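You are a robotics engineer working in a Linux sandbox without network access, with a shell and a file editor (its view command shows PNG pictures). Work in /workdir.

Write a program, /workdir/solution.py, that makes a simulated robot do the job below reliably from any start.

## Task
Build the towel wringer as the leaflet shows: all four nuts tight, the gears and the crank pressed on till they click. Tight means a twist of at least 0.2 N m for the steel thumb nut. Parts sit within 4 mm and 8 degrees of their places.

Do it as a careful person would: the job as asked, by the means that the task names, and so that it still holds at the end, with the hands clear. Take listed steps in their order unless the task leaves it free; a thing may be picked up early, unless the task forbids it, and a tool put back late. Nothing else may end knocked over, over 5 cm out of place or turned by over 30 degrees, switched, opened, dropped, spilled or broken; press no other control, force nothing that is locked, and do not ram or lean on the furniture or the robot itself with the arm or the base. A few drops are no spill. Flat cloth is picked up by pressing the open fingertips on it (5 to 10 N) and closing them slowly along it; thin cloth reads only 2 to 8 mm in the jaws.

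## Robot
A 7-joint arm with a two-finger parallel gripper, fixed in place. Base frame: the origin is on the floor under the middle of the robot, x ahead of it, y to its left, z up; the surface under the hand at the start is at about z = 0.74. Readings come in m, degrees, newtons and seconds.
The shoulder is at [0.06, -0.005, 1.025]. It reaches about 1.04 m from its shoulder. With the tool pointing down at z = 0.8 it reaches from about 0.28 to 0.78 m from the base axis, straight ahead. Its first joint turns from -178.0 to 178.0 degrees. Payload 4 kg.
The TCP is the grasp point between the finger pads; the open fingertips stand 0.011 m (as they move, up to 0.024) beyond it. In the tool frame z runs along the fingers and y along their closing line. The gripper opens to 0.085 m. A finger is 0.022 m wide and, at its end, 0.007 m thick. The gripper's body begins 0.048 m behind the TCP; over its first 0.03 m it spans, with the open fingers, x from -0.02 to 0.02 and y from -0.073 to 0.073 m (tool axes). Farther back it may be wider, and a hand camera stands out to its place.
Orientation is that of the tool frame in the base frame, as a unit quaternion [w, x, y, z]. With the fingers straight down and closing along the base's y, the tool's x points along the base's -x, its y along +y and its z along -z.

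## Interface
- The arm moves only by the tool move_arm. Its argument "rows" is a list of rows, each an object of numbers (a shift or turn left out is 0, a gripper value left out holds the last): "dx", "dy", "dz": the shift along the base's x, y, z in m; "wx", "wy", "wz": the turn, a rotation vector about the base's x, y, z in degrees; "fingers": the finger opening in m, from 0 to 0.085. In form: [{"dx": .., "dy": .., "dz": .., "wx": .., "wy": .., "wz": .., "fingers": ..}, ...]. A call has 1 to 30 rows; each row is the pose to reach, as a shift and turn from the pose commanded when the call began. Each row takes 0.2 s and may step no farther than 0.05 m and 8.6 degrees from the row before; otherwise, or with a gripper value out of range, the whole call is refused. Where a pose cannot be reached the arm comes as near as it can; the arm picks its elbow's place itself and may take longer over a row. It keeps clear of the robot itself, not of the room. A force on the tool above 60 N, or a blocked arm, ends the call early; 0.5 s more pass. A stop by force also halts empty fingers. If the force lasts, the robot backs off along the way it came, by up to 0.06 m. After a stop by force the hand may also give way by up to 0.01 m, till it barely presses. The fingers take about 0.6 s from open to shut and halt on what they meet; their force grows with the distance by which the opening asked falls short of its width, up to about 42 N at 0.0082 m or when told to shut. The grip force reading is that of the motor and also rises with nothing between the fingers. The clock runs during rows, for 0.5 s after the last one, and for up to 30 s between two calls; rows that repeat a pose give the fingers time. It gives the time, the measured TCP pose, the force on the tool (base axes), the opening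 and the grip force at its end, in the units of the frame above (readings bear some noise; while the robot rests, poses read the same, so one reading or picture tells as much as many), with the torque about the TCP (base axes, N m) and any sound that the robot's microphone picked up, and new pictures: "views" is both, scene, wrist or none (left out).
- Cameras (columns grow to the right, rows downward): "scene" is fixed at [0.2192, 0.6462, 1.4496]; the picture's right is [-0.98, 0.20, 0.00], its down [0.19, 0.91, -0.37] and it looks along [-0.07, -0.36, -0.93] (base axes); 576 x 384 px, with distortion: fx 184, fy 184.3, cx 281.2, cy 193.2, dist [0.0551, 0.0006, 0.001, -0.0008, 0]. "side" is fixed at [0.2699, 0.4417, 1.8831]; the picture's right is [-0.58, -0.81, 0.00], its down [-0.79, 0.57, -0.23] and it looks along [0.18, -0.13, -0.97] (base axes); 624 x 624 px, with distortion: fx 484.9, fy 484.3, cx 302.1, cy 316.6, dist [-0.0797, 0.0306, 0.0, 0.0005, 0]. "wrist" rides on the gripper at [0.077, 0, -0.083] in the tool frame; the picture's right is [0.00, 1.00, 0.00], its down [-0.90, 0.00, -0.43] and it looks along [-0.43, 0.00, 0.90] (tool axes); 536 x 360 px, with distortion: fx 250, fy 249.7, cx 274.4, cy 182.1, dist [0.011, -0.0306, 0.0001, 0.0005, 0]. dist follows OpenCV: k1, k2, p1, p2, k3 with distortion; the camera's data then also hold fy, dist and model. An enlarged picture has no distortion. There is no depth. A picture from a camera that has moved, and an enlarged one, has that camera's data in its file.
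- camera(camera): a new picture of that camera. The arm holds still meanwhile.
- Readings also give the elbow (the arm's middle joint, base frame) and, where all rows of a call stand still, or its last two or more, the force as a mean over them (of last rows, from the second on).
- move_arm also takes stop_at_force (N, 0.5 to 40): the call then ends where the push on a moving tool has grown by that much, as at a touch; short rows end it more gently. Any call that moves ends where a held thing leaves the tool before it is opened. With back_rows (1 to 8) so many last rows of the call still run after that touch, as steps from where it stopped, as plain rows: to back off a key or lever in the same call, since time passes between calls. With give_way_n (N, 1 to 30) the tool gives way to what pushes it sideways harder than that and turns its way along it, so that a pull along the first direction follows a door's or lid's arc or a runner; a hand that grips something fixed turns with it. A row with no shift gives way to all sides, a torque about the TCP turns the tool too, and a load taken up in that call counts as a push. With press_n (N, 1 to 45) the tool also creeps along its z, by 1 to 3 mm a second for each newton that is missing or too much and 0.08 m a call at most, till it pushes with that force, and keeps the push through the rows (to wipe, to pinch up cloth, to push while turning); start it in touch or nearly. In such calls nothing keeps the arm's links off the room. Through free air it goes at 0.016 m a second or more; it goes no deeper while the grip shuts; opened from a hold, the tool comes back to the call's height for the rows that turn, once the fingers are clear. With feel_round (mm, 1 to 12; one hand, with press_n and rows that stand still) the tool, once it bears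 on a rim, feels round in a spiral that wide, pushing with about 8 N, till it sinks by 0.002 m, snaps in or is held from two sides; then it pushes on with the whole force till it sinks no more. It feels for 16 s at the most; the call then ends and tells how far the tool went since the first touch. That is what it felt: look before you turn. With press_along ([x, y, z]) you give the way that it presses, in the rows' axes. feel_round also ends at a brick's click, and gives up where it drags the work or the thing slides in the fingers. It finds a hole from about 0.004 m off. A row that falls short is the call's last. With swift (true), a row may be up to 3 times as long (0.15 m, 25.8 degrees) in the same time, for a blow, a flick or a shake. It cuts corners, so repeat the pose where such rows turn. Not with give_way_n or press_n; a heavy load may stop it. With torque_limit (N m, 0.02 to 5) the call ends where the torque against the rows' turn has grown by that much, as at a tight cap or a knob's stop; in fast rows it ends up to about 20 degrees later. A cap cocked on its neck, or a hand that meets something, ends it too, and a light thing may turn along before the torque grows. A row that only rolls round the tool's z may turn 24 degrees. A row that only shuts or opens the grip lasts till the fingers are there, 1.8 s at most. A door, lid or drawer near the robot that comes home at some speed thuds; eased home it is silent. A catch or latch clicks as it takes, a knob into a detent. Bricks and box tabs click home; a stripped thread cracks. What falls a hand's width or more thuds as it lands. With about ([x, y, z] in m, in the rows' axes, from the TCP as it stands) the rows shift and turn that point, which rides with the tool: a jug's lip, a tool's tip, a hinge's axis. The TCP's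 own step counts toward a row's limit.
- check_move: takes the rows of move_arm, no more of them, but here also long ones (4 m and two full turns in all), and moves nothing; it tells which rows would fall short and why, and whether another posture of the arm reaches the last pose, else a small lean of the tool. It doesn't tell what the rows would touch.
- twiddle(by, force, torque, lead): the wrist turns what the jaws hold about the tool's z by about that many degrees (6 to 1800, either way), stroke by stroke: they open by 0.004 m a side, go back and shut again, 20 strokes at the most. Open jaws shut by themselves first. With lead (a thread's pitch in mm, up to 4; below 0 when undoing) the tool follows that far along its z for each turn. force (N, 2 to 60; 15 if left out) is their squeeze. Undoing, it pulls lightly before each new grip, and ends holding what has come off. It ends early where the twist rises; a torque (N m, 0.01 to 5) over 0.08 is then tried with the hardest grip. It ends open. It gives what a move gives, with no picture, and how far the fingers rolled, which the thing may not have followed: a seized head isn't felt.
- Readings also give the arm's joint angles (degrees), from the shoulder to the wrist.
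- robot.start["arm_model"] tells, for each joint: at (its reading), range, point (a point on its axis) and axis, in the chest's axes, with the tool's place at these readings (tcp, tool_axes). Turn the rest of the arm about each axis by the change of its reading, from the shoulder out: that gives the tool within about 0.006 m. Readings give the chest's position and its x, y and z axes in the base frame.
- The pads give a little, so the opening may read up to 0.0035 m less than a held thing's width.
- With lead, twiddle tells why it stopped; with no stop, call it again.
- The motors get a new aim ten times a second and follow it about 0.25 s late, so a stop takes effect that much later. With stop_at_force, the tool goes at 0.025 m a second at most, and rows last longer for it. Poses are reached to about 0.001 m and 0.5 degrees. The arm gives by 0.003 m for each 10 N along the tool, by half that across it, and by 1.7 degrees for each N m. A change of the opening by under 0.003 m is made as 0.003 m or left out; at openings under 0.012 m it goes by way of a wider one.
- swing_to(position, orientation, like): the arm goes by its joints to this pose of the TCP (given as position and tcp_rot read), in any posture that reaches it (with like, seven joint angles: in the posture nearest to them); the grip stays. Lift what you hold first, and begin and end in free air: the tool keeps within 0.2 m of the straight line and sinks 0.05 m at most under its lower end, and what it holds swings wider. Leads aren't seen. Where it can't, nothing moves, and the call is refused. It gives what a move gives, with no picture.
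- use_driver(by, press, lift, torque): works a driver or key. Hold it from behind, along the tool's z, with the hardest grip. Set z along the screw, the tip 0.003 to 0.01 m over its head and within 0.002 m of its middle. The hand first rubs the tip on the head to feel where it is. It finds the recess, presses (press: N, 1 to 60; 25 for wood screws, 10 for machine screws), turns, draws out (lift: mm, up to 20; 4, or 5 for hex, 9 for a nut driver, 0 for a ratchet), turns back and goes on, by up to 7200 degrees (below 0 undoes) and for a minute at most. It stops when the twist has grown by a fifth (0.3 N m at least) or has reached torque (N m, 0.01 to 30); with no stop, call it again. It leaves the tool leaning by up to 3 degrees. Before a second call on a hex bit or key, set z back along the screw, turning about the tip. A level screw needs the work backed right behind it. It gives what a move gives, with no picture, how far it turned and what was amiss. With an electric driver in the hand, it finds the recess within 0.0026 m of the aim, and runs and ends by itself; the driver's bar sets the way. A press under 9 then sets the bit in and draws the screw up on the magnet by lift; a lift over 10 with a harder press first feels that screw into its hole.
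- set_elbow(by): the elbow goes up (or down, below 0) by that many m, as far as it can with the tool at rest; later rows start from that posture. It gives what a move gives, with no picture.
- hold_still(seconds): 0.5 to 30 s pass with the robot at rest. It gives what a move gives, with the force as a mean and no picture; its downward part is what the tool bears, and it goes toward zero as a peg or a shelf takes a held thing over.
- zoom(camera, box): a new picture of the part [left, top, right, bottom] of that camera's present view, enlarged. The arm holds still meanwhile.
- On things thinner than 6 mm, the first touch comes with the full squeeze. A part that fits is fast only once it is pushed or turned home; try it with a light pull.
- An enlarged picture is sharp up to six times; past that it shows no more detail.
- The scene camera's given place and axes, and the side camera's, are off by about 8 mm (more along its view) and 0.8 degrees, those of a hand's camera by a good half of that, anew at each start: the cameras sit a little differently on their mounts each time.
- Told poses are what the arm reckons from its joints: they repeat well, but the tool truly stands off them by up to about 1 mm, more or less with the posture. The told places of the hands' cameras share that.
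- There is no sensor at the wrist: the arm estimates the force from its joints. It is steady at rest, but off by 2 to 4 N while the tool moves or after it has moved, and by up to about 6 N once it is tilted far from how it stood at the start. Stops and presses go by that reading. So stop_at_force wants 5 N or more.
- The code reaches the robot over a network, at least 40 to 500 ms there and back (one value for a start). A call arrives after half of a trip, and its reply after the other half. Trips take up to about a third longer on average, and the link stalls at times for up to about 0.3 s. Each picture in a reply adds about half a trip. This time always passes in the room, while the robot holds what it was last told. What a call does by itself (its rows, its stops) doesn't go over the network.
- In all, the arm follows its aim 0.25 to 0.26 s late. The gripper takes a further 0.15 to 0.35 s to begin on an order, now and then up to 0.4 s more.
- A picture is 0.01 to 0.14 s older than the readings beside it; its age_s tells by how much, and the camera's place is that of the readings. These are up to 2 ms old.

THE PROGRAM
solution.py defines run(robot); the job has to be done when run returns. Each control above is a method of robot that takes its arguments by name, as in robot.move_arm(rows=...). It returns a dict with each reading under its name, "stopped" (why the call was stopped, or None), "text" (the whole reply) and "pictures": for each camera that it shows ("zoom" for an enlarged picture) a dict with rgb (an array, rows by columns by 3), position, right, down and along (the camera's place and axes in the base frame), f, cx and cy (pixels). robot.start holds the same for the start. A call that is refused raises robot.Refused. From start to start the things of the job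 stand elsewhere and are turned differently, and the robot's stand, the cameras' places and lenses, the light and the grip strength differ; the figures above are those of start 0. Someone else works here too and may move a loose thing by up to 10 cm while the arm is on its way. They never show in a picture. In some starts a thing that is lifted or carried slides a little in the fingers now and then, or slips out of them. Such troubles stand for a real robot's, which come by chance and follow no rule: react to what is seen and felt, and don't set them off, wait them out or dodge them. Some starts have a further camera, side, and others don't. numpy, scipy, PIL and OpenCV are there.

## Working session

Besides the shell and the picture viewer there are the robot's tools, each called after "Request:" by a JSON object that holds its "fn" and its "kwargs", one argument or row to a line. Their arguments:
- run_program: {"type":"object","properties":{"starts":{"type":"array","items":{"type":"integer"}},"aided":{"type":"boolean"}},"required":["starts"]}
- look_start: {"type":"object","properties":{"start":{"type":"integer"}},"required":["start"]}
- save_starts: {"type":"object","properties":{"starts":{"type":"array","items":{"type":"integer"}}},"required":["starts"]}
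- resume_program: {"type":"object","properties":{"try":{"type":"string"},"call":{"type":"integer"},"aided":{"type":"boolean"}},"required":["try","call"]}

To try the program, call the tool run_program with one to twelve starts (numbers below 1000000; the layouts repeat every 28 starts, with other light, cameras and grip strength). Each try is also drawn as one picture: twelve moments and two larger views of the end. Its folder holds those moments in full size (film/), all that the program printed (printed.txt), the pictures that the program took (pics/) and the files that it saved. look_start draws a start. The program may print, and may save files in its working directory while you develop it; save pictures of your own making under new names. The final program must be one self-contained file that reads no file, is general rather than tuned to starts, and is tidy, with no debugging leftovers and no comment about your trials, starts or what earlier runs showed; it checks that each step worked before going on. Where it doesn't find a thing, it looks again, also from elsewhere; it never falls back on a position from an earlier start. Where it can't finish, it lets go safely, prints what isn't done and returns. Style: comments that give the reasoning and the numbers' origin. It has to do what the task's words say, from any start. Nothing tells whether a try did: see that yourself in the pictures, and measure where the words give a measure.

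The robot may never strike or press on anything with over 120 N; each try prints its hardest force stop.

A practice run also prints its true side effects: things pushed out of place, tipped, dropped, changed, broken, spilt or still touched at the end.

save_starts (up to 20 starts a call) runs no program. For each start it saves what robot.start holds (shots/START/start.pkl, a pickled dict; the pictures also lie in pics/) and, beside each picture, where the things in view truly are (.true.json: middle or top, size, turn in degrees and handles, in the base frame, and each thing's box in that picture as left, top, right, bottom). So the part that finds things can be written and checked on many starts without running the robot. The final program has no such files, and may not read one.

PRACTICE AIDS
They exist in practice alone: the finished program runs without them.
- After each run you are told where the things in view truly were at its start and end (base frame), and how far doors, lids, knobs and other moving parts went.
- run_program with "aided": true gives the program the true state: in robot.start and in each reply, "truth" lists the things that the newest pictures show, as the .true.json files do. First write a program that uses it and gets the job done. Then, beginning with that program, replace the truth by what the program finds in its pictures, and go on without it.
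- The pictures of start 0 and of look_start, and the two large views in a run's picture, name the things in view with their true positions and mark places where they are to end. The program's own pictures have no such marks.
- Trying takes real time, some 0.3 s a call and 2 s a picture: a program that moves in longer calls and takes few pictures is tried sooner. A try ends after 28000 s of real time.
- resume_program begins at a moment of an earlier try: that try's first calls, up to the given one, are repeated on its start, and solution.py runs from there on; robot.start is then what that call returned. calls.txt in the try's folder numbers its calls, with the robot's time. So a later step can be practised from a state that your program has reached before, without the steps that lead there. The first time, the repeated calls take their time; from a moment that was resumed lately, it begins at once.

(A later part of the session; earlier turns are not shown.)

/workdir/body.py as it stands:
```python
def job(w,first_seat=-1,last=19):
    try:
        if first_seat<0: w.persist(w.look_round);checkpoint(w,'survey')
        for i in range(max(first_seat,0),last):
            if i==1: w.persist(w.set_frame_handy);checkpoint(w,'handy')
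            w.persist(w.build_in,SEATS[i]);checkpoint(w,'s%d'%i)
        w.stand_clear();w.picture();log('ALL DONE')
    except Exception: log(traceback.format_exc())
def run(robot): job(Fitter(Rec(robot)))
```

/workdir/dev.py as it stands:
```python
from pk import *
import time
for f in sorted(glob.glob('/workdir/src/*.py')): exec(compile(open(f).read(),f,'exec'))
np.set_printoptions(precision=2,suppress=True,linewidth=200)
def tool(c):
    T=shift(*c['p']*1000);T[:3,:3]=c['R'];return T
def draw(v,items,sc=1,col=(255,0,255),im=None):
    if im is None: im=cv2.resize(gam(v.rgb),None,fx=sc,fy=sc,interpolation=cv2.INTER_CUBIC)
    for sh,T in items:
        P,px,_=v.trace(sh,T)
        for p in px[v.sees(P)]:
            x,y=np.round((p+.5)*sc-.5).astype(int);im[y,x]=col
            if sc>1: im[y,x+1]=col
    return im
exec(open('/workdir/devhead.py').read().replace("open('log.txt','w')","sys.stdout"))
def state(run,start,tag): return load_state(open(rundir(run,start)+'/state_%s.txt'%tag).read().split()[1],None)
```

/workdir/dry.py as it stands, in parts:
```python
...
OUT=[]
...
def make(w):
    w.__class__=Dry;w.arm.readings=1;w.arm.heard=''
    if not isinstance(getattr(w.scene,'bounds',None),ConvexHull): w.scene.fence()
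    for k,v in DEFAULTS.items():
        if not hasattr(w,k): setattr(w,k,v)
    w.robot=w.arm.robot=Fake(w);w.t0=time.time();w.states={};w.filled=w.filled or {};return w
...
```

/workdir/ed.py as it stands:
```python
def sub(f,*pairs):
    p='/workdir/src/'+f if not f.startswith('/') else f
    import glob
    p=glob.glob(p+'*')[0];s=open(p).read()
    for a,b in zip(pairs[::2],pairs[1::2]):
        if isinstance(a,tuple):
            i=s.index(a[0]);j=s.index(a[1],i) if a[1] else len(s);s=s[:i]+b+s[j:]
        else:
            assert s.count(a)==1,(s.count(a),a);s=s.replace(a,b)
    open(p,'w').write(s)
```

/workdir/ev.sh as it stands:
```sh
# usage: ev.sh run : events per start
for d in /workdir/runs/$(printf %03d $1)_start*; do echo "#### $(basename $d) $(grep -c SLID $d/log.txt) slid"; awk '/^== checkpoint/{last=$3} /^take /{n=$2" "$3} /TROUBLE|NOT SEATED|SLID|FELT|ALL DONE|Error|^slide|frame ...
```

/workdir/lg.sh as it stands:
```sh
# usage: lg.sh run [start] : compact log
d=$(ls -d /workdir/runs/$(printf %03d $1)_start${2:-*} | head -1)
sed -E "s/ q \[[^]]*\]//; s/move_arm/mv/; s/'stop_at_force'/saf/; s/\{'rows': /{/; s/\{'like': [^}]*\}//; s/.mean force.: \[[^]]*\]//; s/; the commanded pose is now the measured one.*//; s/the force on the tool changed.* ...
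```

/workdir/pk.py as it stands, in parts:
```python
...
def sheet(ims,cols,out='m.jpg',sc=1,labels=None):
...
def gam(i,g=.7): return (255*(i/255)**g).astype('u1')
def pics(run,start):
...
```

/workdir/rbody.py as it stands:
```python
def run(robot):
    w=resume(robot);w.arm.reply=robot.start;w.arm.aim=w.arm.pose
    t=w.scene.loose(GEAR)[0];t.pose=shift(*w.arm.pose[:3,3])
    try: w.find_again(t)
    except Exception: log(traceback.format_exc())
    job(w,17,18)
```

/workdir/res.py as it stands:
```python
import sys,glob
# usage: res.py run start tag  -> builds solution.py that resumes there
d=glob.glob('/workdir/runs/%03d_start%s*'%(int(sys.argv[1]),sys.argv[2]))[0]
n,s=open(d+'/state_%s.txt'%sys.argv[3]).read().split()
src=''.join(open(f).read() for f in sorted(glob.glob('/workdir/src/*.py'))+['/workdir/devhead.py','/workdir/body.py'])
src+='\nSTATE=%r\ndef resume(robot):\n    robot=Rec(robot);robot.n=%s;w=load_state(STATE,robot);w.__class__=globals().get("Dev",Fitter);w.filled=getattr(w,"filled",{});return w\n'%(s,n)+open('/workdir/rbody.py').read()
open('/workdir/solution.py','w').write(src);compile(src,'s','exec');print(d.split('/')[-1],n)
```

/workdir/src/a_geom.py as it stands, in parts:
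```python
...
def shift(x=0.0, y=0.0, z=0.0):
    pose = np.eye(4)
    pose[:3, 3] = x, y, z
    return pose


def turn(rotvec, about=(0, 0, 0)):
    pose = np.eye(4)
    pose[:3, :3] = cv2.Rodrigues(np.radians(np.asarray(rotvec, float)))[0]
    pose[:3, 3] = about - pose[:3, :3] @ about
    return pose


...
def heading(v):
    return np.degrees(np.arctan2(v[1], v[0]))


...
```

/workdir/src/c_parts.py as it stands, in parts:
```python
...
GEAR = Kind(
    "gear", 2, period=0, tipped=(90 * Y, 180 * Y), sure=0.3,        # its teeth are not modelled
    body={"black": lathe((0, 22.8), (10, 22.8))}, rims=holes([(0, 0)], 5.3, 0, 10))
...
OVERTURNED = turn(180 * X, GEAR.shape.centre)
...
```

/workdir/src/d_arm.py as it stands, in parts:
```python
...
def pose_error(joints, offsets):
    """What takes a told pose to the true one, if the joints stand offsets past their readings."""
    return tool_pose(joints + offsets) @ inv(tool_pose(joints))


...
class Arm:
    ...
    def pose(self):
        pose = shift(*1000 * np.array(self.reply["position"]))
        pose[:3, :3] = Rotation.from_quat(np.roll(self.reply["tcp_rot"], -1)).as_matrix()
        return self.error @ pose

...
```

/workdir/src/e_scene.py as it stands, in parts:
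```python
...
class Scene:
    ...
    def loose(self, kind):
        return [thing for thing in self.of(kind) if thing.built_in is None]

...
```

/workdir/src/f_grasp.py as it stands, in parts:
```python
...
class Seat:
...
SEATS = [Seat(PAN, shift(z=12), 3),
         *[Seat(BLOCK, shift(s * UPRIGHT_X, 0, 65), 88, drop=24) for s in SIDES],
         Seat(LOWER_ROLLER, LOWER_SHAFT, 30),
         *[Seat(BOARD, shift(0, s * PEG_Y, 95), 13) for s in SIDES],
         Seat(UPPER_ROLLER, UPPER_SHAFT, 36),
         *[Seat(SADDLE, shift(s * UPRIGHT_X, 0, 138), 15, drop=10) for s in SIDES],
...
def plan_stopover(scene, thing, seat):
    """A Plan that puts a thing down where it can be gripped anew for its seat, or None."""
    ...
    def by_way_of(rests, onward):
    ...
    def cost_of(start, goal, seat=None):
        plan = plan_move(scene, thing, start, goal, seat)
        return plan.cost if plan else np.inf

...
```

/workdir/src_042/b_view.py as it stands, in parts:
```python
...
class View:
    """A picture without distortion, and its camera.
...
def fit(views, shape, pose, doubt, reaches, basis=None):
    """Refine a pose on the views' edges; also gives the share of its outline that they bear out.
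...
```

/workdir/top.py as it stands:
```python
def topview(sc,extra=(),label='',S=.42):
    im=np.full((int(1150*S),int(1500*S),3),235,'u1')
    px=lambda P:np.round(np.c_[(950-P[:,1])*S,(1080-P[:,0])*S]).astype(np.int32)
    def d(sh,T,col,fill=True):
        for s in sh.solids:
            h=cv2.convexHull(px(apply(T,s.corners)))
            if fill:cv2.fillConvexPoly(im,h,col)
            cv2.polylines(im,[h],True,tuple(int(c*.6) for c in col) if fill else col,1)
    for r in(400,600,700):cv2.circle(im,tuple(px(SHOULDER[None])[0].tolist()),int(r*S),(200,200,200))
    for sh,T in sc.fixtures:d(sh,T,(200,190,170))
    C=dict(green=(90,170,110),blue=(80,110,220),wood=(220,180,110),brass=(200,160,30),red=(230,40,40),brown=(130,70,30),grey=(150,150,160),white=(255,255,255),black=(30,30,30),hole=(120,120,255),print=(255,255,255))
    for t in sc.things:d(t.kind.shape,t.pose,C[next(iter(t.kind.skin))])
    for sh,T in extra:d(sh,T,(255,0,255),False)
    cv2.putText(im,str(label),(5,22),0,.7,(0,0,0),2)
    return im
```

```bash
cd /workdir; cat > t.py <<'EOF'
import sys;sys.argv=['x']
exec(open('/workdir/dry.py').read())
w=make(state(44,118,'s16'));t=w.scene.loose(GEAR)[0];t.pose=t.pose@OVERTURNED
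print(t.pose, w.scene.table, [r[:3] for r in GEAR.rests])
pm=plan_move
def plan_move(scene,thing,start,goal,seat=None):
    t0=time.time();p=pm(scene,thing,start,goal,seat)
    print('%.1fs'%(time.time()-t0),start[:3,2],start[:3,3],goal[:3,2],goal[:3,3],bool(seat),p and (p.cost,p.grasp.pose[:3,2]),flush=True);return p
plan_move(w.scene,t,t.pose,w.scene.frame.pose@SEATS[17].pose,SEATS[17])
print(plan_stopover(w.scene,t,SEATS[17]))
EOF
timeout 200 python t.py | cut -c1-200 | head -60; W=250 sh lg.sh 44 120 | sed -n 1310,1335p; sh ev.sh 44 | grep -A12 start116
```

```text
[[  1.    -0.    -0.   514.91]
 [ -0.    -1.     0.   258.15]
 [ -0.    -0.    -1.   750.17]
 [  0.     0.     0.     1.  ]] 740.1694850312675 [array([[1., 0., 0., 0.],
       [0., 1., 0., 0.],
       [0., 0., 1., 0.]]), array([[ 0. ,  0. ,  1. ,  0. ],
       [ 0. ,  1. ,  0. ,  0. ],
       [-1. ,  0. ,  0. , 22.8]]), array([[-1.,  0.,  0.,  0.],
       [ 0.,  1.,  0.,  0.],
       [-0.,  0., -1., 10.]])]
4.8s [-0.  0. -1.] [514.91 258.15 750.17] [ 0.08 -1.    0.  ] [350.27 262.4  866.67] True None
0.6s [0. 0. 1.] [562.45 223.71 740.17] [ 0.08 -1.    0.  ] [350.27 262.4  866.67] True (np.float64(2.169740595936244), array([ 0.  , -0.26, -0.97]))
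0.2s [-0.  0. -1.] [514.91 258.15 750.17] [0. 0. 1.] [562.45 223.71 740.17] False None
0.5s [0. 0. 1.] [675.21 176.41 740.17] [ 0.08 -1.    0.  ] [350.27 262.4  866.67] True (np.float64(2.1394707400648763), array([ 0.  , -0.26, -0.97]))
0.2s [-0.  0. -1.] [514.91 258.15 750.17] [0. 0. 1.] [675.21 176.41 740.17] False None
0.6s [0. 0. 1.] [492.26 157.33 740.17] [ 0.08 -1.    0.  ] [350.27 262.4  866.67] True (np.float64(2.2750710828692795), array([ 0.  , -0.26, -0.97]))
0.2s [-0.  0. -1.] [514.91 258.15 750.17] [0. 0. 1.] [492.26 157.33 740.17] False None
0.7s [0. 0. 1.] [526.43 291.46 740.17] [ 0.08 -1.    0.  ] [350.27 262.4  866.67] True (np.float64(2.1697572916593124), array([ 0.  ,  0.26, -0.97]))
0.2s [-0.  0. -1.] [514.91 258.15 750.17] [0. 0. 1.] [526.43 291.46 740.17] False None
0.6s [0. 0. 1.] [207.57 591.88 740.17] [ 0.08 -1.    0.  ] [350.27 262.4  866.67] True (np.float64(2.2336604680288366), array([ 0.  ,  0.26, -0.97]))
0.2s [-0.  0. -1.] [514.91 258.15 750.17] [0. 0. 1.] [207.57 591.88 740.17] False None
0.7s [0.91 0.41 0.  ] [557.88 221.67 762.97] [0. 0. 1.] [675.21 176.41 740.17] False None
0.9s [0.91 0.41 0.  ] [557.88 221.67 762.97] [0. 0. 1.] [562.45 223.71 740.17] False None
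0.9s [0.91 0.41 0.  ] [557.88 221.67 762.97] [0. 0. 1.] [526.43 291.46 740.17] False None
0.8s [0.91 0.41 0.  ] [557.88 221.67 762.97] [0. 0. 1.] [207.57 591.88 740.17] False None
0.9s [0.91 0.41 0.  ] [557.88 221.67 762.97] [0. 0. 1.] [492.26 157.33 740.17] False None
1.9s [0.36 0.93 0.  ] [560.66 219.04 762.97] [0. 0. 1.] [675.21 176.41 740.17] False None
2.1s [0.36 0.93 0.  ] [560.66 219.04 762.97] [0. 0. 1.] [562.45 223.71 740.17] False None
2.3s [0.36 0.93 0.  ] [560.66 219.04 762.97] [0. 0. 1.] [526.43 291.46 740.17] False None
1.9s [0.36 0.93 0.  ] [560.66 219.04 762.97] [0. 0. 1.] [207.57 591.88 740.17] False None
2.1s [0.36 0.93 0.  ] [560.66 219.04 762.97] [0. 0. 1.] [492.26 157.33 740.17] False None
2.9s [-0.41  0.91  0.  ] [564.48 219.14 762.97] [0. 0. 1.] [675.21 176.41 740.17] False (np.float64(3.1354024641218845), array([ 0.  ,  0.5 , -0.87]))
4.4s [-0.  0. -1.] [514.91 258.15 750.17] [-0.41  0.91  0.  ] [564.48 219.14 762.97] False (np.float64(3.5863869112486704), array([ 0.  , -0.71,  0.71]))
3.9s [-0.93  0.36  0.  ] [567.12 221.91 762.97] [0. 0. 1.] [675.21 176.41 740.17] False None
4.3s [-0.93  0.36  0.  ] [567.12 221.91 762.97] [0. 0. 1.] [562.45 223.71 740.17] False None
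4.6s [-0.93  0.36  0.  ] [567.12 221.91 762.97] [0. 0. 1.] [526.43 291.46 740.17] False None
4.2s [-0.93  0.36  0.  ] [567.12 221.91 762.97] [0. 0. 1.] [207.57 591.88 740.17] False None
4.4s [-0.93  0.36  0.  ] [567.12 221.91 762.97] [0. 0. 1.] [492.26 157.33 740.17] False None
2.9s [-0.91 -0.41  0.  ] [567.02 225.74 762.97] [0. 0. 1.] [675.21 176.41 740.17] False (np.float64(5.075230851346511), array([ 0.  ,  0.71, -0.71]))
1.6s [-0.  0. -1.] [514.91 258.15 750.17] [-0.91 -0.41  0.  ] [567.02 225.74 762.97] False None
2.0s [-0.36 -0.93  0.  ] [564.24 228.37 762.97] [0. 0. 1.] [675.21 176.41 740.17] False (np.float64(3.2931269207271607), array([ 0.  ,  0.71, -0.71]))
3.4s [-0.  0. -1.] [514.91 258.15 750.17] [-0.36 -0.93  0.  ] [564.24 228.37 762.97] False (np.float64(5.3597809921066215), array([0.  , 0.71, 0.71]))
2.5s [ 0.41 -0.91  0.  ] [560.42 228.27 762.97] [0. 0. 1.] [675.21 176.41 740.17] False None
2.7s [ 0.41 -0.91  0.  ] [560.42 228.27 762.97] [0. 0. 1.] [562.45 223.71 740.17] False None
2.9s [ 0.41 -0.91  0.  ] [560.42 228.27 762.97] [0. 0. 1.] [526.43 291.46 740.17] False None
2.7s [ 0.41 -0.91  0.  ] [560.42 228.27 762.97] [0. 0. 1.] [207.57 591.88 740.17] False None
2.9s [ 0.41 -0.91  0.  ] [560.42 228.27 762.97] [0. 0. 1.] [492.26 157.33 740.17] False None
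1.5s [ 0.93 -0.36  0.  ] [557.78 225.5  762.97] [0. 0. 1.] [675.21 176.41 740.17] False None
1.8s [ 0.93 -0.36  0.  ] [557.78 225.5  762.97] [0. 0. 1.] [562.45 223.71 740.17] False None
2.0s [ 0.93 -0.36  0.  ] [557.78 225.5  762.97] [0. 0. 1.] [526.43 291.46 740.17] False None
1.6s [ 0.93 -0.36  0.  ] [557.78 225.5  762.97] [0. 0. 1.] [207.57 591.88 740.17] False None
1.9s [ 0.93 -0.36  0.  ] [557.78 225.5  762.97] [0. 0. 1.] [492.26 157.33 740.17] False None
0.2s [0.96 0.28 0.  ] [670.4  175.03 762.97] [0. 0. 1.] [675.21 176.41 740.17] False None
0.2s [0.96 0.28 0.  ] [670.4  175.03 762.97] [0. 0. 1.] [562.45 223.71 740.17] False None
0.2s [0.96 0.28 0.  ] [670.4  175.03 762.97] [0. 0. 1.] [526.43 291.46 740.17] False None
0.2s [0.96 0.28 0.  ] [670.4  175.03 762.97] [0. 0. 1.] [207.57 591.88 740.17] False None
0.2s [0.96 0.28 0.  ] [670.4  175.03 762.97] [0. 0. 1.] [492.26 157.33 740.17] False None
0.8s [0.48 0.87 0.  ] [672.78 172.03 762.97] [0. 0. 1.] [675.21 176.41 740.17] False None
1.0s [0.48 0.87 0.  ] [672.78 172.03 762.97] [0. 0. 1.] [562.45 223.71 740.17] False None
1.1s [0.48 0.87 0.  ] [672.78 172.03 762.97] [0. 0. 1.] [526.43 291.46 740.17] False None
gripped gear 42.5 [-0.36 -0.3 1.13]
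 #817 mv {5, saf: 20} t 2008.4 [380.5 30.2 774.7] F [0.3, 1.3, 0.1] w 42.5 27.9 
feel [0. 0. 8.] left 0.3
 #818 mv {3, saf: 15} t 2010.5 [380.7 30.2 805.6] F [3.2, -0.2, -2.2] w 42.5 27.7 
 #819 zoom pic 231
hold [-0.5 0.1 -0.1] [ 0. -0. -0.] 0.41 [-0.1 0. -0. ] [-0. 10.5 0. ] 0.36
route 1 280.0000000000001
 #820 mv {12} t 2014.7 [ 380.1 29.9 1021.4] F [2.6, -1.8, -0.5] w 42.5 27.7 
 #821 swing_to t 2016.8 [ 385.3 46.5 1011.1] F [4.2, 1.3, -0.8] w 25.3 2.6 the held thing left the tool
TROUBLE a move through free air ended early (the held thing left the tool
 #822 mv {1} t 2017.7 [ 385.2 46.4 1010.9] F [4.1, 1.3, -0.4] w 0.0 22.4 {}
 #823 mv {1} t 2019.1 [ 385.2 46.4 1010.8] F [4.1, 1.4, -0.4] w 51.7 0.1 {}
 #824 mv {7} t 2021.1 [ 495.7 160. 1085.8] F [1.0, 0.8, -1.2] w 51.7 0.1 
 #825 mv {1} t 2022.4 [ 495.6 159.8 1086. ] F [1.0, 0.9, -1.1] w 85.1 0.1 {}
 #826 camera pic 232
 #827 mv {7} t 2024.7 [ 524. 0.6 1086.2] F [1.2, 1.2, 0.7] w 85.1 0.1 
 #828 camera pic 233
candidate gear 0.66 [338.06 56.46 745.24]
 #829 zoom pic 234
close_up gear [336.97 56.09 740.24] [-1.08 -0.37 -0. ] [-0. 0. -0.] 0.53 0.95
 #830 mv {7} t 2028.0 [ 495.8 159.8 1085. ] F [2.5, -0.5, -0.5] w 85.1 0.0 
 #831 zoom pic 235
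close_up gear [337.14 56.17 740.24] [ 0.17 0.07 -0. ] [-0. 0. -0.] 0.51 0.96
lie [0.51 0.51 0.51 0.51 0.51 0.51 0.51 0.51] 0.46252748605675237 [ 0. 0. 1. 740.24]
take gear 2.5 [337.14 56.17 745.24] [ 0. 1.7 26.28] [ 0. -0.26 -0.97] 14.0 0
 #832 mv {1} t 2032.8 [ 495.8 159.6 1085.2] F [2.4, -0.5, -0.5] w 58.3 0.1 {}
#### 044_start116 1 slid
  171 >survey (drip pan) SLID
  193 >survey (drip pan) FELT to -1.7
  200 >s0 (drip pan) slide [-101.2 -16.68 0. ] [ 0. 0. -10.] ['thumb nut']
  232 >s0 (thumb nut) slide [-101.2 -16.68 0. ] [ 0. 0. -10.] []
  257 >s0 (thumb nut) frame again [ 8.58 2.25 -0. ] [-0. 0. -0.59] 0.5304121292991046
  267 >s0 (thumb nut) slide [-19.02 -6.17 0. ] [0. 0. 0.] []
  288 >s0 (thumb nut) frame again [-1.11 -0.15 0. ] [-0. 0. 0.1] 0.5423101821973717
  489 >s3 (feed board) FELT to 0.5
  1355 >s17 (crank 5.0) #865 swing_to REFUSED
  1398 >s17 (crank 2.0) TROUBLE it does not sit in the fingers as it should
  1461 >s18 (crank 2.0) ALL DONE
#### 044_start117 0 slid
```

```bash
cd /workdir; python - <<'EOF'
from ed import sub
sub('f_',('    def cost_by_lasts(pose):','\n\n# The frame is slid'),
'''    def cost_to_seat(pose):
        return cost_of(pose, scene.frame.pose @ seat.pose, seat)

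    def cost_by_lasts(pose):
        costs = (cost + cost_of(pose, last) for cost, last in lasts[:8])
        return next(filter(np.isfinite, costs), np.inf)

    plan, lasts = by_way_of([kind.rests[len(kind.laid) - 1]], cost_to_seat)
    # What lies on its head, or with its top away from the robot, is stood up in two goes. A gear
    # takes one, since it is put on as it stands on its edge.
    on_a_side = [rest for rest in kind.rests if abs(rest[2, 2]) < 0.1]
    return plan or by_way_of(on_a_side, cost_to_seat if kind is GEAR else cost_by_lasts)[0]
''')
EOF
cat > t.py <<'EOF'
import sys;starts=list(map(int,sys.argv[1:]));sys.argv=['x']
exec(open('/workdir/dry.py').read())
for st in starts:
    OUT.clear();w=make(state(44,st,'s16'));t=w.scene.loose(GEAR)[0];t.pose=t.pose@OVERTURNED
    w.tell_sides=lambda *a:None
    checkpoint=lambda *a:None
    t0=time.time();job(w,17,18);print(st,time.time()-t0,*[l[:150] for l in OUT if l.startswith(('take','stop','TROU','!!','ALL','Trace'))],sep='\n  ',flush=True)
EOF
(timeout 560 python t.py 118 112 116 > d1.txt 2>&1 &  timeout 560 python t.py 120 115 113 > d2.txt 2>&1; wait); cat d1.txt d2.txt
```

```text
118
  140.21119046211243
  stopover [560.42 228.27 762.97]
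  take gear 3.3 [514.91 258.15 745.17] [  0.     5.34 -16.24] [ 0.   -0.5   0.87] 14.0 0
  take gear 2.9 [562.45 223.71 762.97] [ 0.   14.31 17.26] [ 0.   -0.87 -0.5 ] 14.0 0
  ALL DONE
112
  86.69440984725952
  stopover [455.41 -60.62 763.09]
  take gear 3.9 [378.01 112.65 745.29] [  0.     5.34 -16.24] [ 0.   -0.5   0.87] 14.0 0
  take gear 2.7 [456.11 -55.67 763.09] [ 0.   14.31 17.26] [ 0.   -0.87 -0.5 ] 14.0 0
  !! hand touches -0.1 rows ['build_in', 'insert', 'slide_in', 'feel', 'move', 'follow']
  !! hand touches -0.1 rows ['job', 'persist', 'build_in', 'insert', 'press_on', 'follow']
  ALL DONE
116
  96.5724663734436
  stopover [ 299.5  -361.39  762.97]
  take gear 3.9 [ 170.05 -513.26  745.17] [  0.    11.82 -14.82] [ 0.   -0.71  0.71] 14.0 0
  take gear 2.9 [ 300.45 -356.49  762.97] [ 0.    7.58 20.58] [ 0.   -0.71 -0.71] 14.0 0
  ALL DONE
120
  65.16574668884277
  stopover [456.8  -50.72 763.04]
  take gear 4.0 [377.17  30.45 745.24] [  0.    11.82 -14.82] [ 0.   -0.71  0.71] 14.0 0
  take gear 2.1 [456.11 -55.67 763.04] [ 0.    7.58 20.58] [ 0.   -0.71 -0.71] 14.0 0
  ALL DONE
115
  97.81066250801086
  stopover [ 283.23 -465.75  762.78]
  take gear 4.6 [ 167.64 -519.8   744.98] [  0.    11.82 -14.82] [ 0.   -0.71  0.71] 14.0 0
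  take gear 2.9 [ 287.95 -467.37  762.78] [ 0.   14.31 17.26] [ 0.   -0.87 -0.5 ] 14.0 0
  ALL DONE
113
  62.271262645721436
  stopover [456.8  -50.72 762.99]
  take gear 3.8 [365.52 -11.35 745.19] [  0.    -5.34 -16.24] [0.   0.5  0.87] 14.0 0
  take gear 2.2 [456.11 -55.67 762.99] [ 0.   -7.58 20.58] [ 0.    0.71 -0.71] 14.0 0
  ALL DONE
```

```bash
cd /workdir; python res.py 44 118 s16; grep -n "86[5-9]" runs/044_start118/calls.txt | head -8 | cut -c1-200
```

```text
044_start118 852
353:353 867.1 s move_arm
354:354 867.3 s camera
355:355 867.7 s zoom
765:765 1865.2 s move_arm
865:865 2154.8 s zoom
866:866 2158.4 s move_arm
867:867 2159.4 s move_arm
868:868 2160.8 s move_arm
```

Request:
{"fn": "resume_program", "kwargs": {
  "try": "044_start118",
  "call": 868,
  "aided": true
}}

```text
start 118: the program ran to its end; ended at 2319 s after 60 calls; force stops 0; side effects: none; picture: runs/045_start118/film.png
truly, at the start (base frame, m): wringer frame middle [0.375, 0.548, 0.841], turned -136.0 degrees; drip pan middle [0.239, 0.365, 0.751], turned -52.0 degrees; bearing block middle [0.747, 0.169, 0.753], turned -115.0 degrees; pressure saddle middle [0.611, 0.236, 0.752], turned -115.0 degrees; coil spring middle [0.422, 0.293, 0.753], turned 151.0 degrees; bearing block middle [0.495, 0.148, 0.753], turned 150.0 degrees; pressure saddle middle [0.484, 0.353, 0.752], turned -94.0 degrees; coil spring middle [0.384, 0.213, 0.753], turned -148.0 degrees; lower roller middle [0.035, 0.628, 0.768], turned -117.0 degrees; upper roller middle [0.065, 0.703, 0.768], turned -118.0 degrees; feed board middle [0.236, 0.742, 0.762], turned -26.0 degrees; feed board middle [0.269, 0.81, 0.762], turned -26.0 degrees; bridge middle [0.625, 0.369, 0.762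], turned -44.0 degrees; steel thumb nut middle [0.569, 0.293, 0.747], turned 146.0 degrees; steel thumb nut middle [0.665, 0.599, 0.747], turned 69.0 degrees; steel thumb nut middle [0.391, 0.339, 0.747], turned 5.0 degrees
truly, at the end (base frame, m): wringer frame middle [0.342, 0.375, 0.841], turned -85.0 degrees; drip pan middle [0.343, 0.376, 0.763], turned -85.0 degrees; bearing block middle [0.333, 0.476, 0.818], turned -85.0 degrees; pressure saddle middle [0.35, 0.276, 0.89], turned -85.0 degrees; coil spring middle [0.35, 0.277, 0.905], turned -158.0 degrees; bearing block middle [0.349, 0.276, 0.818], turned 95.0 degrees; pressure saddle middle [0.334, 0.475, 0.89], turned -86.0 degrees; coil spring middle [0.334, 0.475, 0.905], turned -103.0 degrees; lower roller middle [0.342, 0.362, 0.823], turned -175.0 degrees; upper roller middle [0.343, 0.371, 0.866], turned -175.0 degrees; feed board middle [0.408, 0.38, 0.839], turned -85.0 degrees; feed board middle [0.276, 0.371, 0.839], turned 94.0 degrees; bridge middle [0.342, 0.375, 0.924], turned 95.0 degrees; steel thumb nut middle [0.377, 0.278, 0.935], turned 123.0 degrees; steel thumb nut middle [0.306, 0.473, 0.935], turned 132.0 degrees; steel thumb nut middle [0.362, 0.477, 0.935], turned 17.0 degrees
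```

```bash
cd /workdir; W=220 sh lg.sh 45 118; ls runs/045_start118 runs/045_start118/pics | head -50; cat pk.py
```

```text
route 1 245.88192995711745
 #853 swing_to t 2166.1 [ 435.3 331. 1079.2] F [0.4, -0.5, -2.3] w 52.3 0.2 
 #854 mv {1} t 2167.6 [ 435.3 330.9 1079. ] F [0.4, -0.5, -2.2] w 85.0 0.1 {}
 #855 camera pic 0
 #856 mv {7} t 2170.2 [ 525.5 181.6 1078.1] F [-1.9, 0.9, -1.9] w 85.0 0.1 
 #857 camera pic 1
candidate gear 0.65 [511.93 279.73 745.17]
 #858 zoom pic 2
close_up gear [512.03 280. 740.17] [ 0.1 0.27 -0. ] [ 0. -0. -0.] 0.46 0.97
 #859 mv {7} t 2174.3 [ 435. 331.7 1078.8] F [0.0, -0.6, -1.2] w 85.0 0.0 
 #860 zoom pic 3
close_up gear [512.02 279.9 740.17] [-0.01 -0.09 0. ] [ 0. -0. -0.] 0.47 0.98
lie [0.47 0.47 0.47 0.47 0.47 0.47 0.47 0.47] 0.41867907461649123 [ 0. -0. -1. 750.17]
chamfer 0.5229441703448003
stopover [560.42 228.27 762.97]
take gear 3.3 [512.02 279.91 745.17] [ 0. -5.34 -16.24] [0. 0.5 0.87] 14.0 0
 #861 mv {1} t 2206.3 [ 435.2 331.4 1078.8] F [0.1, -0.4, -1.2] w 58.5 0.2 {}
route 1 338.80011588184664
 #862 swing_to t 2209.8 [533.5 254.6 814.3] F [2.4, 0.6, -2.8] w 58.5 0.0 
 #863 zoom pic 4
close_up gear [512.52 279.79 750.17] [ 0.5 -0.12 -0. ] [-0. -0. -0.] 0.52 0.83
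 #864 mv {3, saf: 15} t 2212.0 [525.9 262.3 796.7] F [1.5, 0.4, -1.2] w 58.5 0.0 
 #865 mv {10, saf: 7} t 2214.7 [514.8 275.7 766.2] F [1.2, -1.8, -1.0] w 58.5 0.1 
feel [-11.25 13.41 -30.31] left -0.3
 #866 zoom pic 5
close_up gear [512.25 280.04 750.17] [-0.27 0.26 -0. ] [-0. -0. -0.01] 0.51 0.40
 #867 mv {1} t 2217.2 [514.9 275.8 766.7] F [1.2, -1.8, -1.0] w 41.3 29.4 {}
gripped gear 41.300000000000004 [ 0.4 -0.25 0.05]
 #868 mv {5, saf: 20} t 2219.0 [515.1 275.5 774.7] F [1.5, -1.9, -2.6] w 41.3 29.4 
feel [0. 0. 8.] left -0.3
 #869 mv {3, saf: 15} t 2221.2 [515.2 275.9 804.6] F [3.3, -1.5, -0.5] w 41.3 29.2 
 #870 zoom pic 6
hold [0.1 0.3 0.1] [ 0.1 0.1 -0. ] 0.39 [-0.3 0.3 0.4] [-0.1 7.1 0. ] 0.42
route 1 190.0000000000001
 #871 mv {8} t 2224.6 [514.8 275.1 930.3] F [2.7, -1.0, -0.4] w 41.3 29.6 
 #872 swing_to t 2227.6 [485.7 211.4 869.3] F [0.8, 2.1, 0.1] w 41.3 29.5 
 #873 swing_to t 2230.6 [554.1 243.5 929.7] F [-1.5, -0.2, 0.6] w 41.3 28.7 
 #874 mv {10, saf: 15} t 2236.8 [553.7 243.4 798.7] F [-0.8, 1.7, -0.7] w 41.3 29.2 
 #875 mv {3, saf: 15} t 2238.5 [553.9 243.2 778.1] F [-1.3, 0.1, -0.1] w 41.3 29.8 
 #876 mv {8, saf: 7} t 2240.8 [554. 243.1 768.3] F [-0.4, 2.0, 0.6] w 41.3 29.1 
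feel [ -0. -0. -10.5] left 0.6
 #877 mv {1} t 2242.0 [554. 243.2 768.5] F [-0.4, 2.0, 0.8] w 51.9 0.1 {}
 #878 mv {4, saf: 15} t 2244.6 [553.8 243.3 809. ] F [-1.2, 1.8, -0.3] w 51.9 0.1 
 #879 zoom pic 7
close_up gear [560.04 227.14 762.97] [-0.38 -1.14 -0. ] [-0. -0. 2.54] 0.47 0.95
take gear 3.0 [562.27 222.66 762.97] [ 0. 14.31 17.26] [ 0. -0.87 -0.5 ] 14.0 0
 #880 mv {1} t 2250.9 [553.8 243.3 808.7] F [-1.3, 1.8, -0.3] w 58.1 0.1 {}
route 1 159.99999999999966
 #881 mv {6} t 2253.0 [553.8 243.4 901. ] F [-2.6, -0.4, 0.3] w 58.1 0.1 
 #882 swing_to t 2256.0 [510.7 175.9 838.4] F [0.5, 0.4, 0.5] w 58.1 0.0 
 #883 swing_to t 2258.9 [580. 187.1 900.8] F [2.5, -0.5, 0.3] w 58.1 0.1 
 #884 mv {7, saf: 15} t 2262.8 [579.2 186.7 824.4] F [0.5, -2.0, 0.3] w 58.1 0.0 
 #885 zoom pic 8
close_up gear [560.43 225.68 762.97] [ 0.4 -1.45 -0. ] [-0. -0. -1.69] 0.39 0.93
 #886 mv {3, saf: 15} t 2265.0 [574.4 193.9 807.9] F [2.9, -0.5, -0.2] w 58.1 0.0 
 #887 mv {10, saf: 7} t 2267.8 [567.5 209.5 776.8] F [0.0, 1.6, -0.7] w 58.1 0.1 
feel [ -7.36 15.88 -30.31] left -0.3
 #888 zoom pic 9
close_up gear [560.2 223.87 762.97] [-0.24 -1.82 -0. ] [0. 0. 5.11] 0.39 0.78
 #889 mv {1} t 2269.8 [567.5 209.6 777.3] F [2.2, -0.2, -1.2] w 41.3 29.8 {}
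gripped gear 41.300000000000004 [ 0.96 0.55 -0.58]
 #890 mv {5, saf: 20} t 2271.6 [567.2 209.9 785.5] F [-0.1, -0.3, -1.6] w 41.3 29.8 
feel [0. 0. 8.] left -0.1
 #891 mv {3, saf: 15} t 2273.7 [567.9 210.1 814.9] F [2.4, -2.1, 0.0] w 41.3 29.8 
 #892 zoom pic 10
hold [0.4 0.2 0.2] [-0. 0. 0.1] 0.41 [-0.1 0.2 -0. ] [-0. -5. 0.] 0.47
route 1 159.9999999999999
 #893 mv {6} t 2276.5 [567.3 210. 900.3] F [2.5, 0.5, -0.8] w 41.3 29.5 
 #894 swing_to t 2279.8 [354.8 205. 900.6] F [2.2, -0.7, -2.6] w 41.3 29.9 
 #895 mv {3, saf: 15} t 2281.6 [355. 204.6 880.4] F [0.4, -1.4, 0.1] w 41.3 29.8 
 #896 mv {3, saf: 15} t 2283.2 [353.5 223.1 881.4] F [0.5, -1.5, -1.3] w 41.3 29.9 
 #897 zoom pic 11
hold [ 0.5 -0. 0.3] [ 0. 0.1 -0. ] 0.31 [-0.3 0.1 2.3] [-0. 15.9 0. ] 0.34
frame [ 0.06 -0.27] [-0.07] 0.57 174
 #898 mv {2, saf: 15} t 2285.6 [352.8 229.3 881.6] F [-0.3, -0.7, -3.0] w 41.3 30.2 
 #899 zoom pic 12
hold [ 0.5 -0.1 0.3] [-0. -0.1 0. ] 0.29 [ 0.3 -0. 2.1] [ 0. 14.4 -0. ] 0.32
frame [-0.13 -0.32] [-0.02] 0.58 167
 #900 mv {2, saf: 15} t 2287.6 [352.2 231.6 881.5] F [0.5, -1.7, -2.2] w 41.3 29.0 
 #901 mv {10, saf: 7} t 2289.7 [351.9 232.9 881.4] F [2.1, -3.9, -0.9] w 41.3 29.8 stopped in row 6: touch
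 #902 mv {9, saf: 7} t 2292.3 [351.2 240.5 881.8] F [1.1, -1.7, 1.2] w 41.3 29.9 
feel [-0.7 8.76 -0. ] left -0.3
 #903 mv {2, saf: 7} t 2293.4 [350.8 242.6 882.1] F [-0.5, -1.4, -1.5] w 41.3 30.0 {'heard': 'snap'}
feel [-0.18 2.31 -0. ] left -0.1
 #904 mv {7, saf: 7} t 2295.1 [350.9 242.7 882.1] F [-0.8, -4.3, -1.7] w 41.3 29.9 stopped in row 5: touch
feel [-0.41 5.2 -0. ] left 5.0
slid to 3.6 of -1.5
 #905 mv {3, 'press_n': 8, 'feel_round': 3, 'press_along': [-0.08, 1.0, -0.0]} t 2304.7 [351.9 243.2 883.7] F [0.3, -0.6, -2.4] w 41.3 29.5 stopped in row 3: it sank and bears again, or is held from two sides
FELT to 3.3
 #906 mv {10, 'press_n': 10, 'press_along': [-0.08, 1.0, -0.0]} t 2307.5 [351.8 243.4 883.5] F [0.5, -9.3, -3.8] w 41.3 29.4 {}
 #907 mv {1} t 2309.2 [351.9 243.4 883.2] F [1.6, 1.7, -0.8] w 51.9 0.1 {}
 #908 mv {4, saf: 15} t 2312.0 [355.3 202.9 884.5] F [0.6, -0.3, -2.1] w 51.9 0.1 
 #909 zoom pic 13
close_up gear [350.89 262.07 866.35] [ 0.68 0.25 -0.32] [-0.41 -0.03 0.18] 0.40 0.09
== checkpoint s17 call 909 real 269
route 1 220.00000000000034
 #910 mv {5} t 2314.5 [355. 202.4 960.1] F [0.2, 0.2, -0.9] w 51.9 0.0 
 #911 swing_to t 2318.9 [ 460.8 275. 1081.6] F [0.0, -1.8, -1.4] w 51.9 0.1 
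 #912 camera pic 14
ALL DONE
runs/045_start118:
calls.txt
film
film.png
log.txt
meta.pkl
pics
printed.txt
solution.py
state_s17.txt

runs/045_start118/pics:
933_wrist.json
933_wrist.png
935_wrist.json
935_wrist.png
936_zoom.json
936_zoom.png
938_zoom.json
938_zoom.png
941_zoom.json
941_zoom.png
944_zoom.json
944_zoom.png
948_zoom.json
948_zoom.png
958_zoom.json
958_zoom.png
964_zoom.json
964_zoom.png
967_zoom.json
967_zoom.png
971_zoom.json
971_zoom.png
976_zoom.json
976_zoom.png
978_zoom.json
978_zoom.png
988_zoom.json
988_zoom.png
991_wrist.json
991_wrist.png
import sys,glob,pickle,os,numpy as np,cv2
def rundir(run,start=None): return sorted(glob.glob(f'/workdir/runs/{int(run):03d}_start'+('*' if start is None else str(start))))[0]
def load(run,i,start=None): return pickle.load(open(rundir(run,start)+f'/c{i:03d}.pkl','rb'))
def sheet(ims,cols,out='m.jpg',sc=1,labels=None):
    if os.path.exists(out):os.remove(out)
    h=max(i.shape[0] for i in ims);w=max(i.shape[1] for i in ims);L=[]
    for k,i in enumerate(ims):
        m=np.zeros((h,w,3),'u1');m[:i.shape[0],:i.shape[1]]=i
        if sc!=1:m=cv2.resize(m,None,fx=sc,fy=sc,interpolation=cv2.INTER_AREA if sc<1 else cv2.INTER_CUBIC)
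        if labels is not None:cv2.putText(m,str(labels[k]),(3,14),0,.5,(255,255,0),1)
        L.append(m)
    L+=[L[0]*0]*(-len(L)%cols)
    cv2.imwrite(out,np.vstack([np.hstack(L[i:i+cols]) for i in range(0,len(L),cols)])[...,::-1],[1,93])
def gam(i,g=.7): return (255*(i/255)**g).astype('u1')
def pics(run,start):
    d=rundir(run,start);M=pickle.load(open(d+'/meta.pkl','rb'))
    F=sorted([f for f in glob.glob(d+'/pics/*.png') if ('wrist' in f or 'zoom' in f)],key=lambda f:int(os.path.basename(f).split('_')[0]))[-len(M):]
    class P(dict):
        def __missing__(s,k):
            if k!='rgb':raise KeyError(k)
            return cv2.imread(s['file'])[...,::-1].copy()
    return [P(m,file=f) for m,f in zip(M,F)]
```

```bash
cd /workdir; python - <<'EOF'
from pk import *
P=pics(45,118)
I=[2,4,7,8,9,10,12,13,14]
sheet([gam(P[i]['rgb']) for i in I],3,sc=.8,labels=I)
EOF
```

```text
(no output)
```

View /workdir/m.jpg

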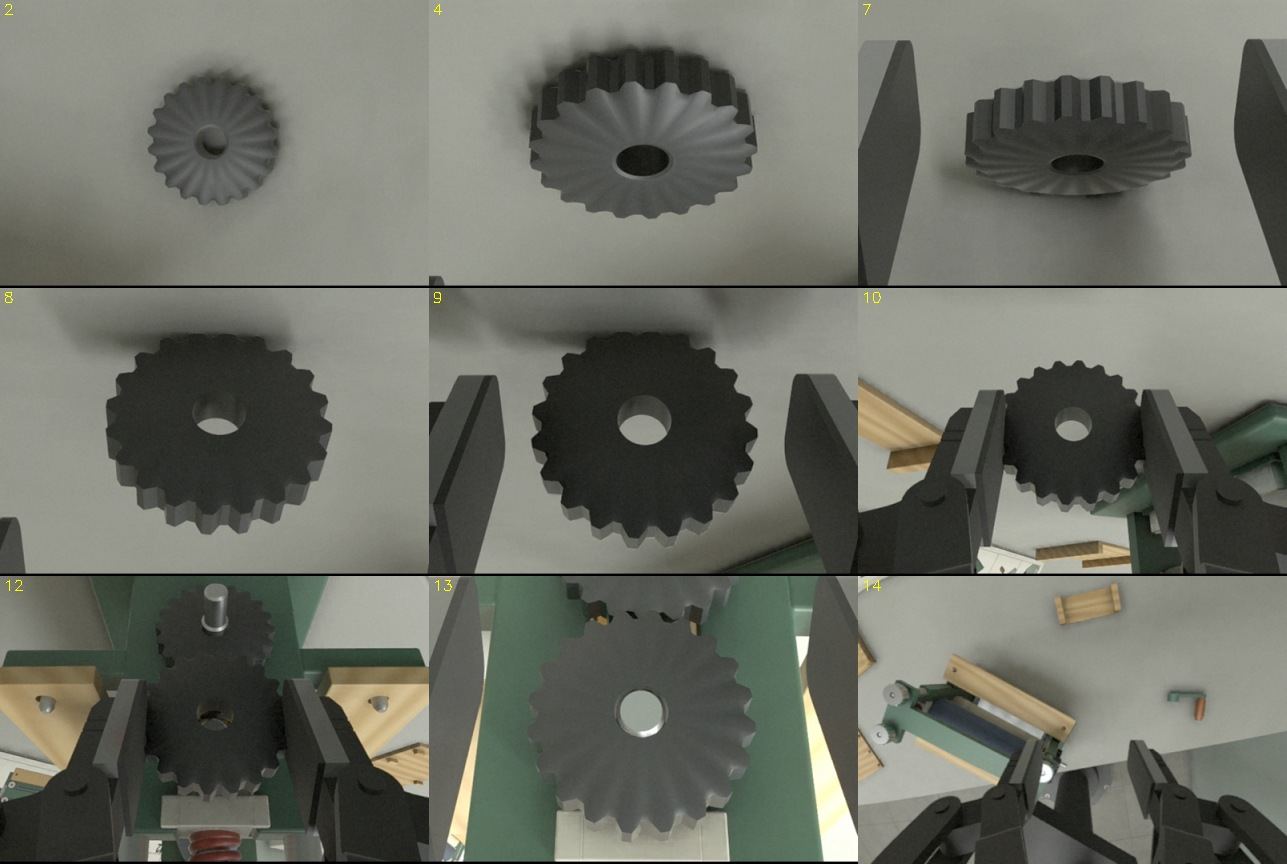

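```bash
cd /workdir; cat > t.py <<'EOF'
exec(open('dev.py').read())
w=state(45,118,'s17');P=pics(45,118)
vs=[]
for i in (7,8,9):
    c=P[i];c['rgb']=c['rgb'];v=View(c,w.white,w.mount,pose_error(c['q'],w.arm.offsets));v.hand=[];vs.append(v)
pose=shift(560.4,226,762.97)@turn(heading([.41,-.91])*Z)@turn(90*Y)
for dz in (0,-2):
  p,s=fit(vs,GEAR.shape,shift(z=dz)@pose,(5,5,3,1,1,8),(5,3,2,1.2,.8,.8));print(p[:3],s,w.scene.table)
EOF
python t.py; sed -n 1,247p src/b_view.py | grep -n "def \|^class " 
```

```text
[[  0.01   0.92   0.4  560.08]
 [ -0.02   0.4   -0.92 226.73]
 [ -1.    -0.     0.02 761.65]] 0.47555391637055167 740.1694850312675
[[  0.01   0.91   0.4  560.07]
 [ -0.02   0.4   -0.91 226.72]
 [ -1.     0.     0.02 761.63]] 0.4763565136837356 740.1694850312675
14:def table_colour(pictures):
24:class View:
31:    def __init__(self, picture, white, mount=np.eye(4), error=np.eye(4)):
50:    def eye(self):
54:    def halved(self):
63:    def tones(self):
69:    def grain(self):
75:    def edge_maps(self):
87:    def paint(self, name):
110:    def project(self, points):
114:    def on_level(self, pixels, height):
119:    def scale(self, point):
123:    def covers(self, pixels, margin=0):
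126:    def sees(self, points, margin=4):
135:    def silhouette(self, bodies, height):
146:    def trace(self, shape, pose):
155:    def find_edges(self, pixels, normals, reach):
174:class Match:
177:    def __init__(self, view, shape, pose, reach):
189:    def rates(self, basis):
194:    def pull(self, moved, width):
206:    def support(self):
211:def matches_of(views, shape, pose, reach):
216:def settle(matches, rates, doubt, so_far):
229:def motion(step):
233:def fit(views, shape, pose, doubt, reaches, basis=None):
```

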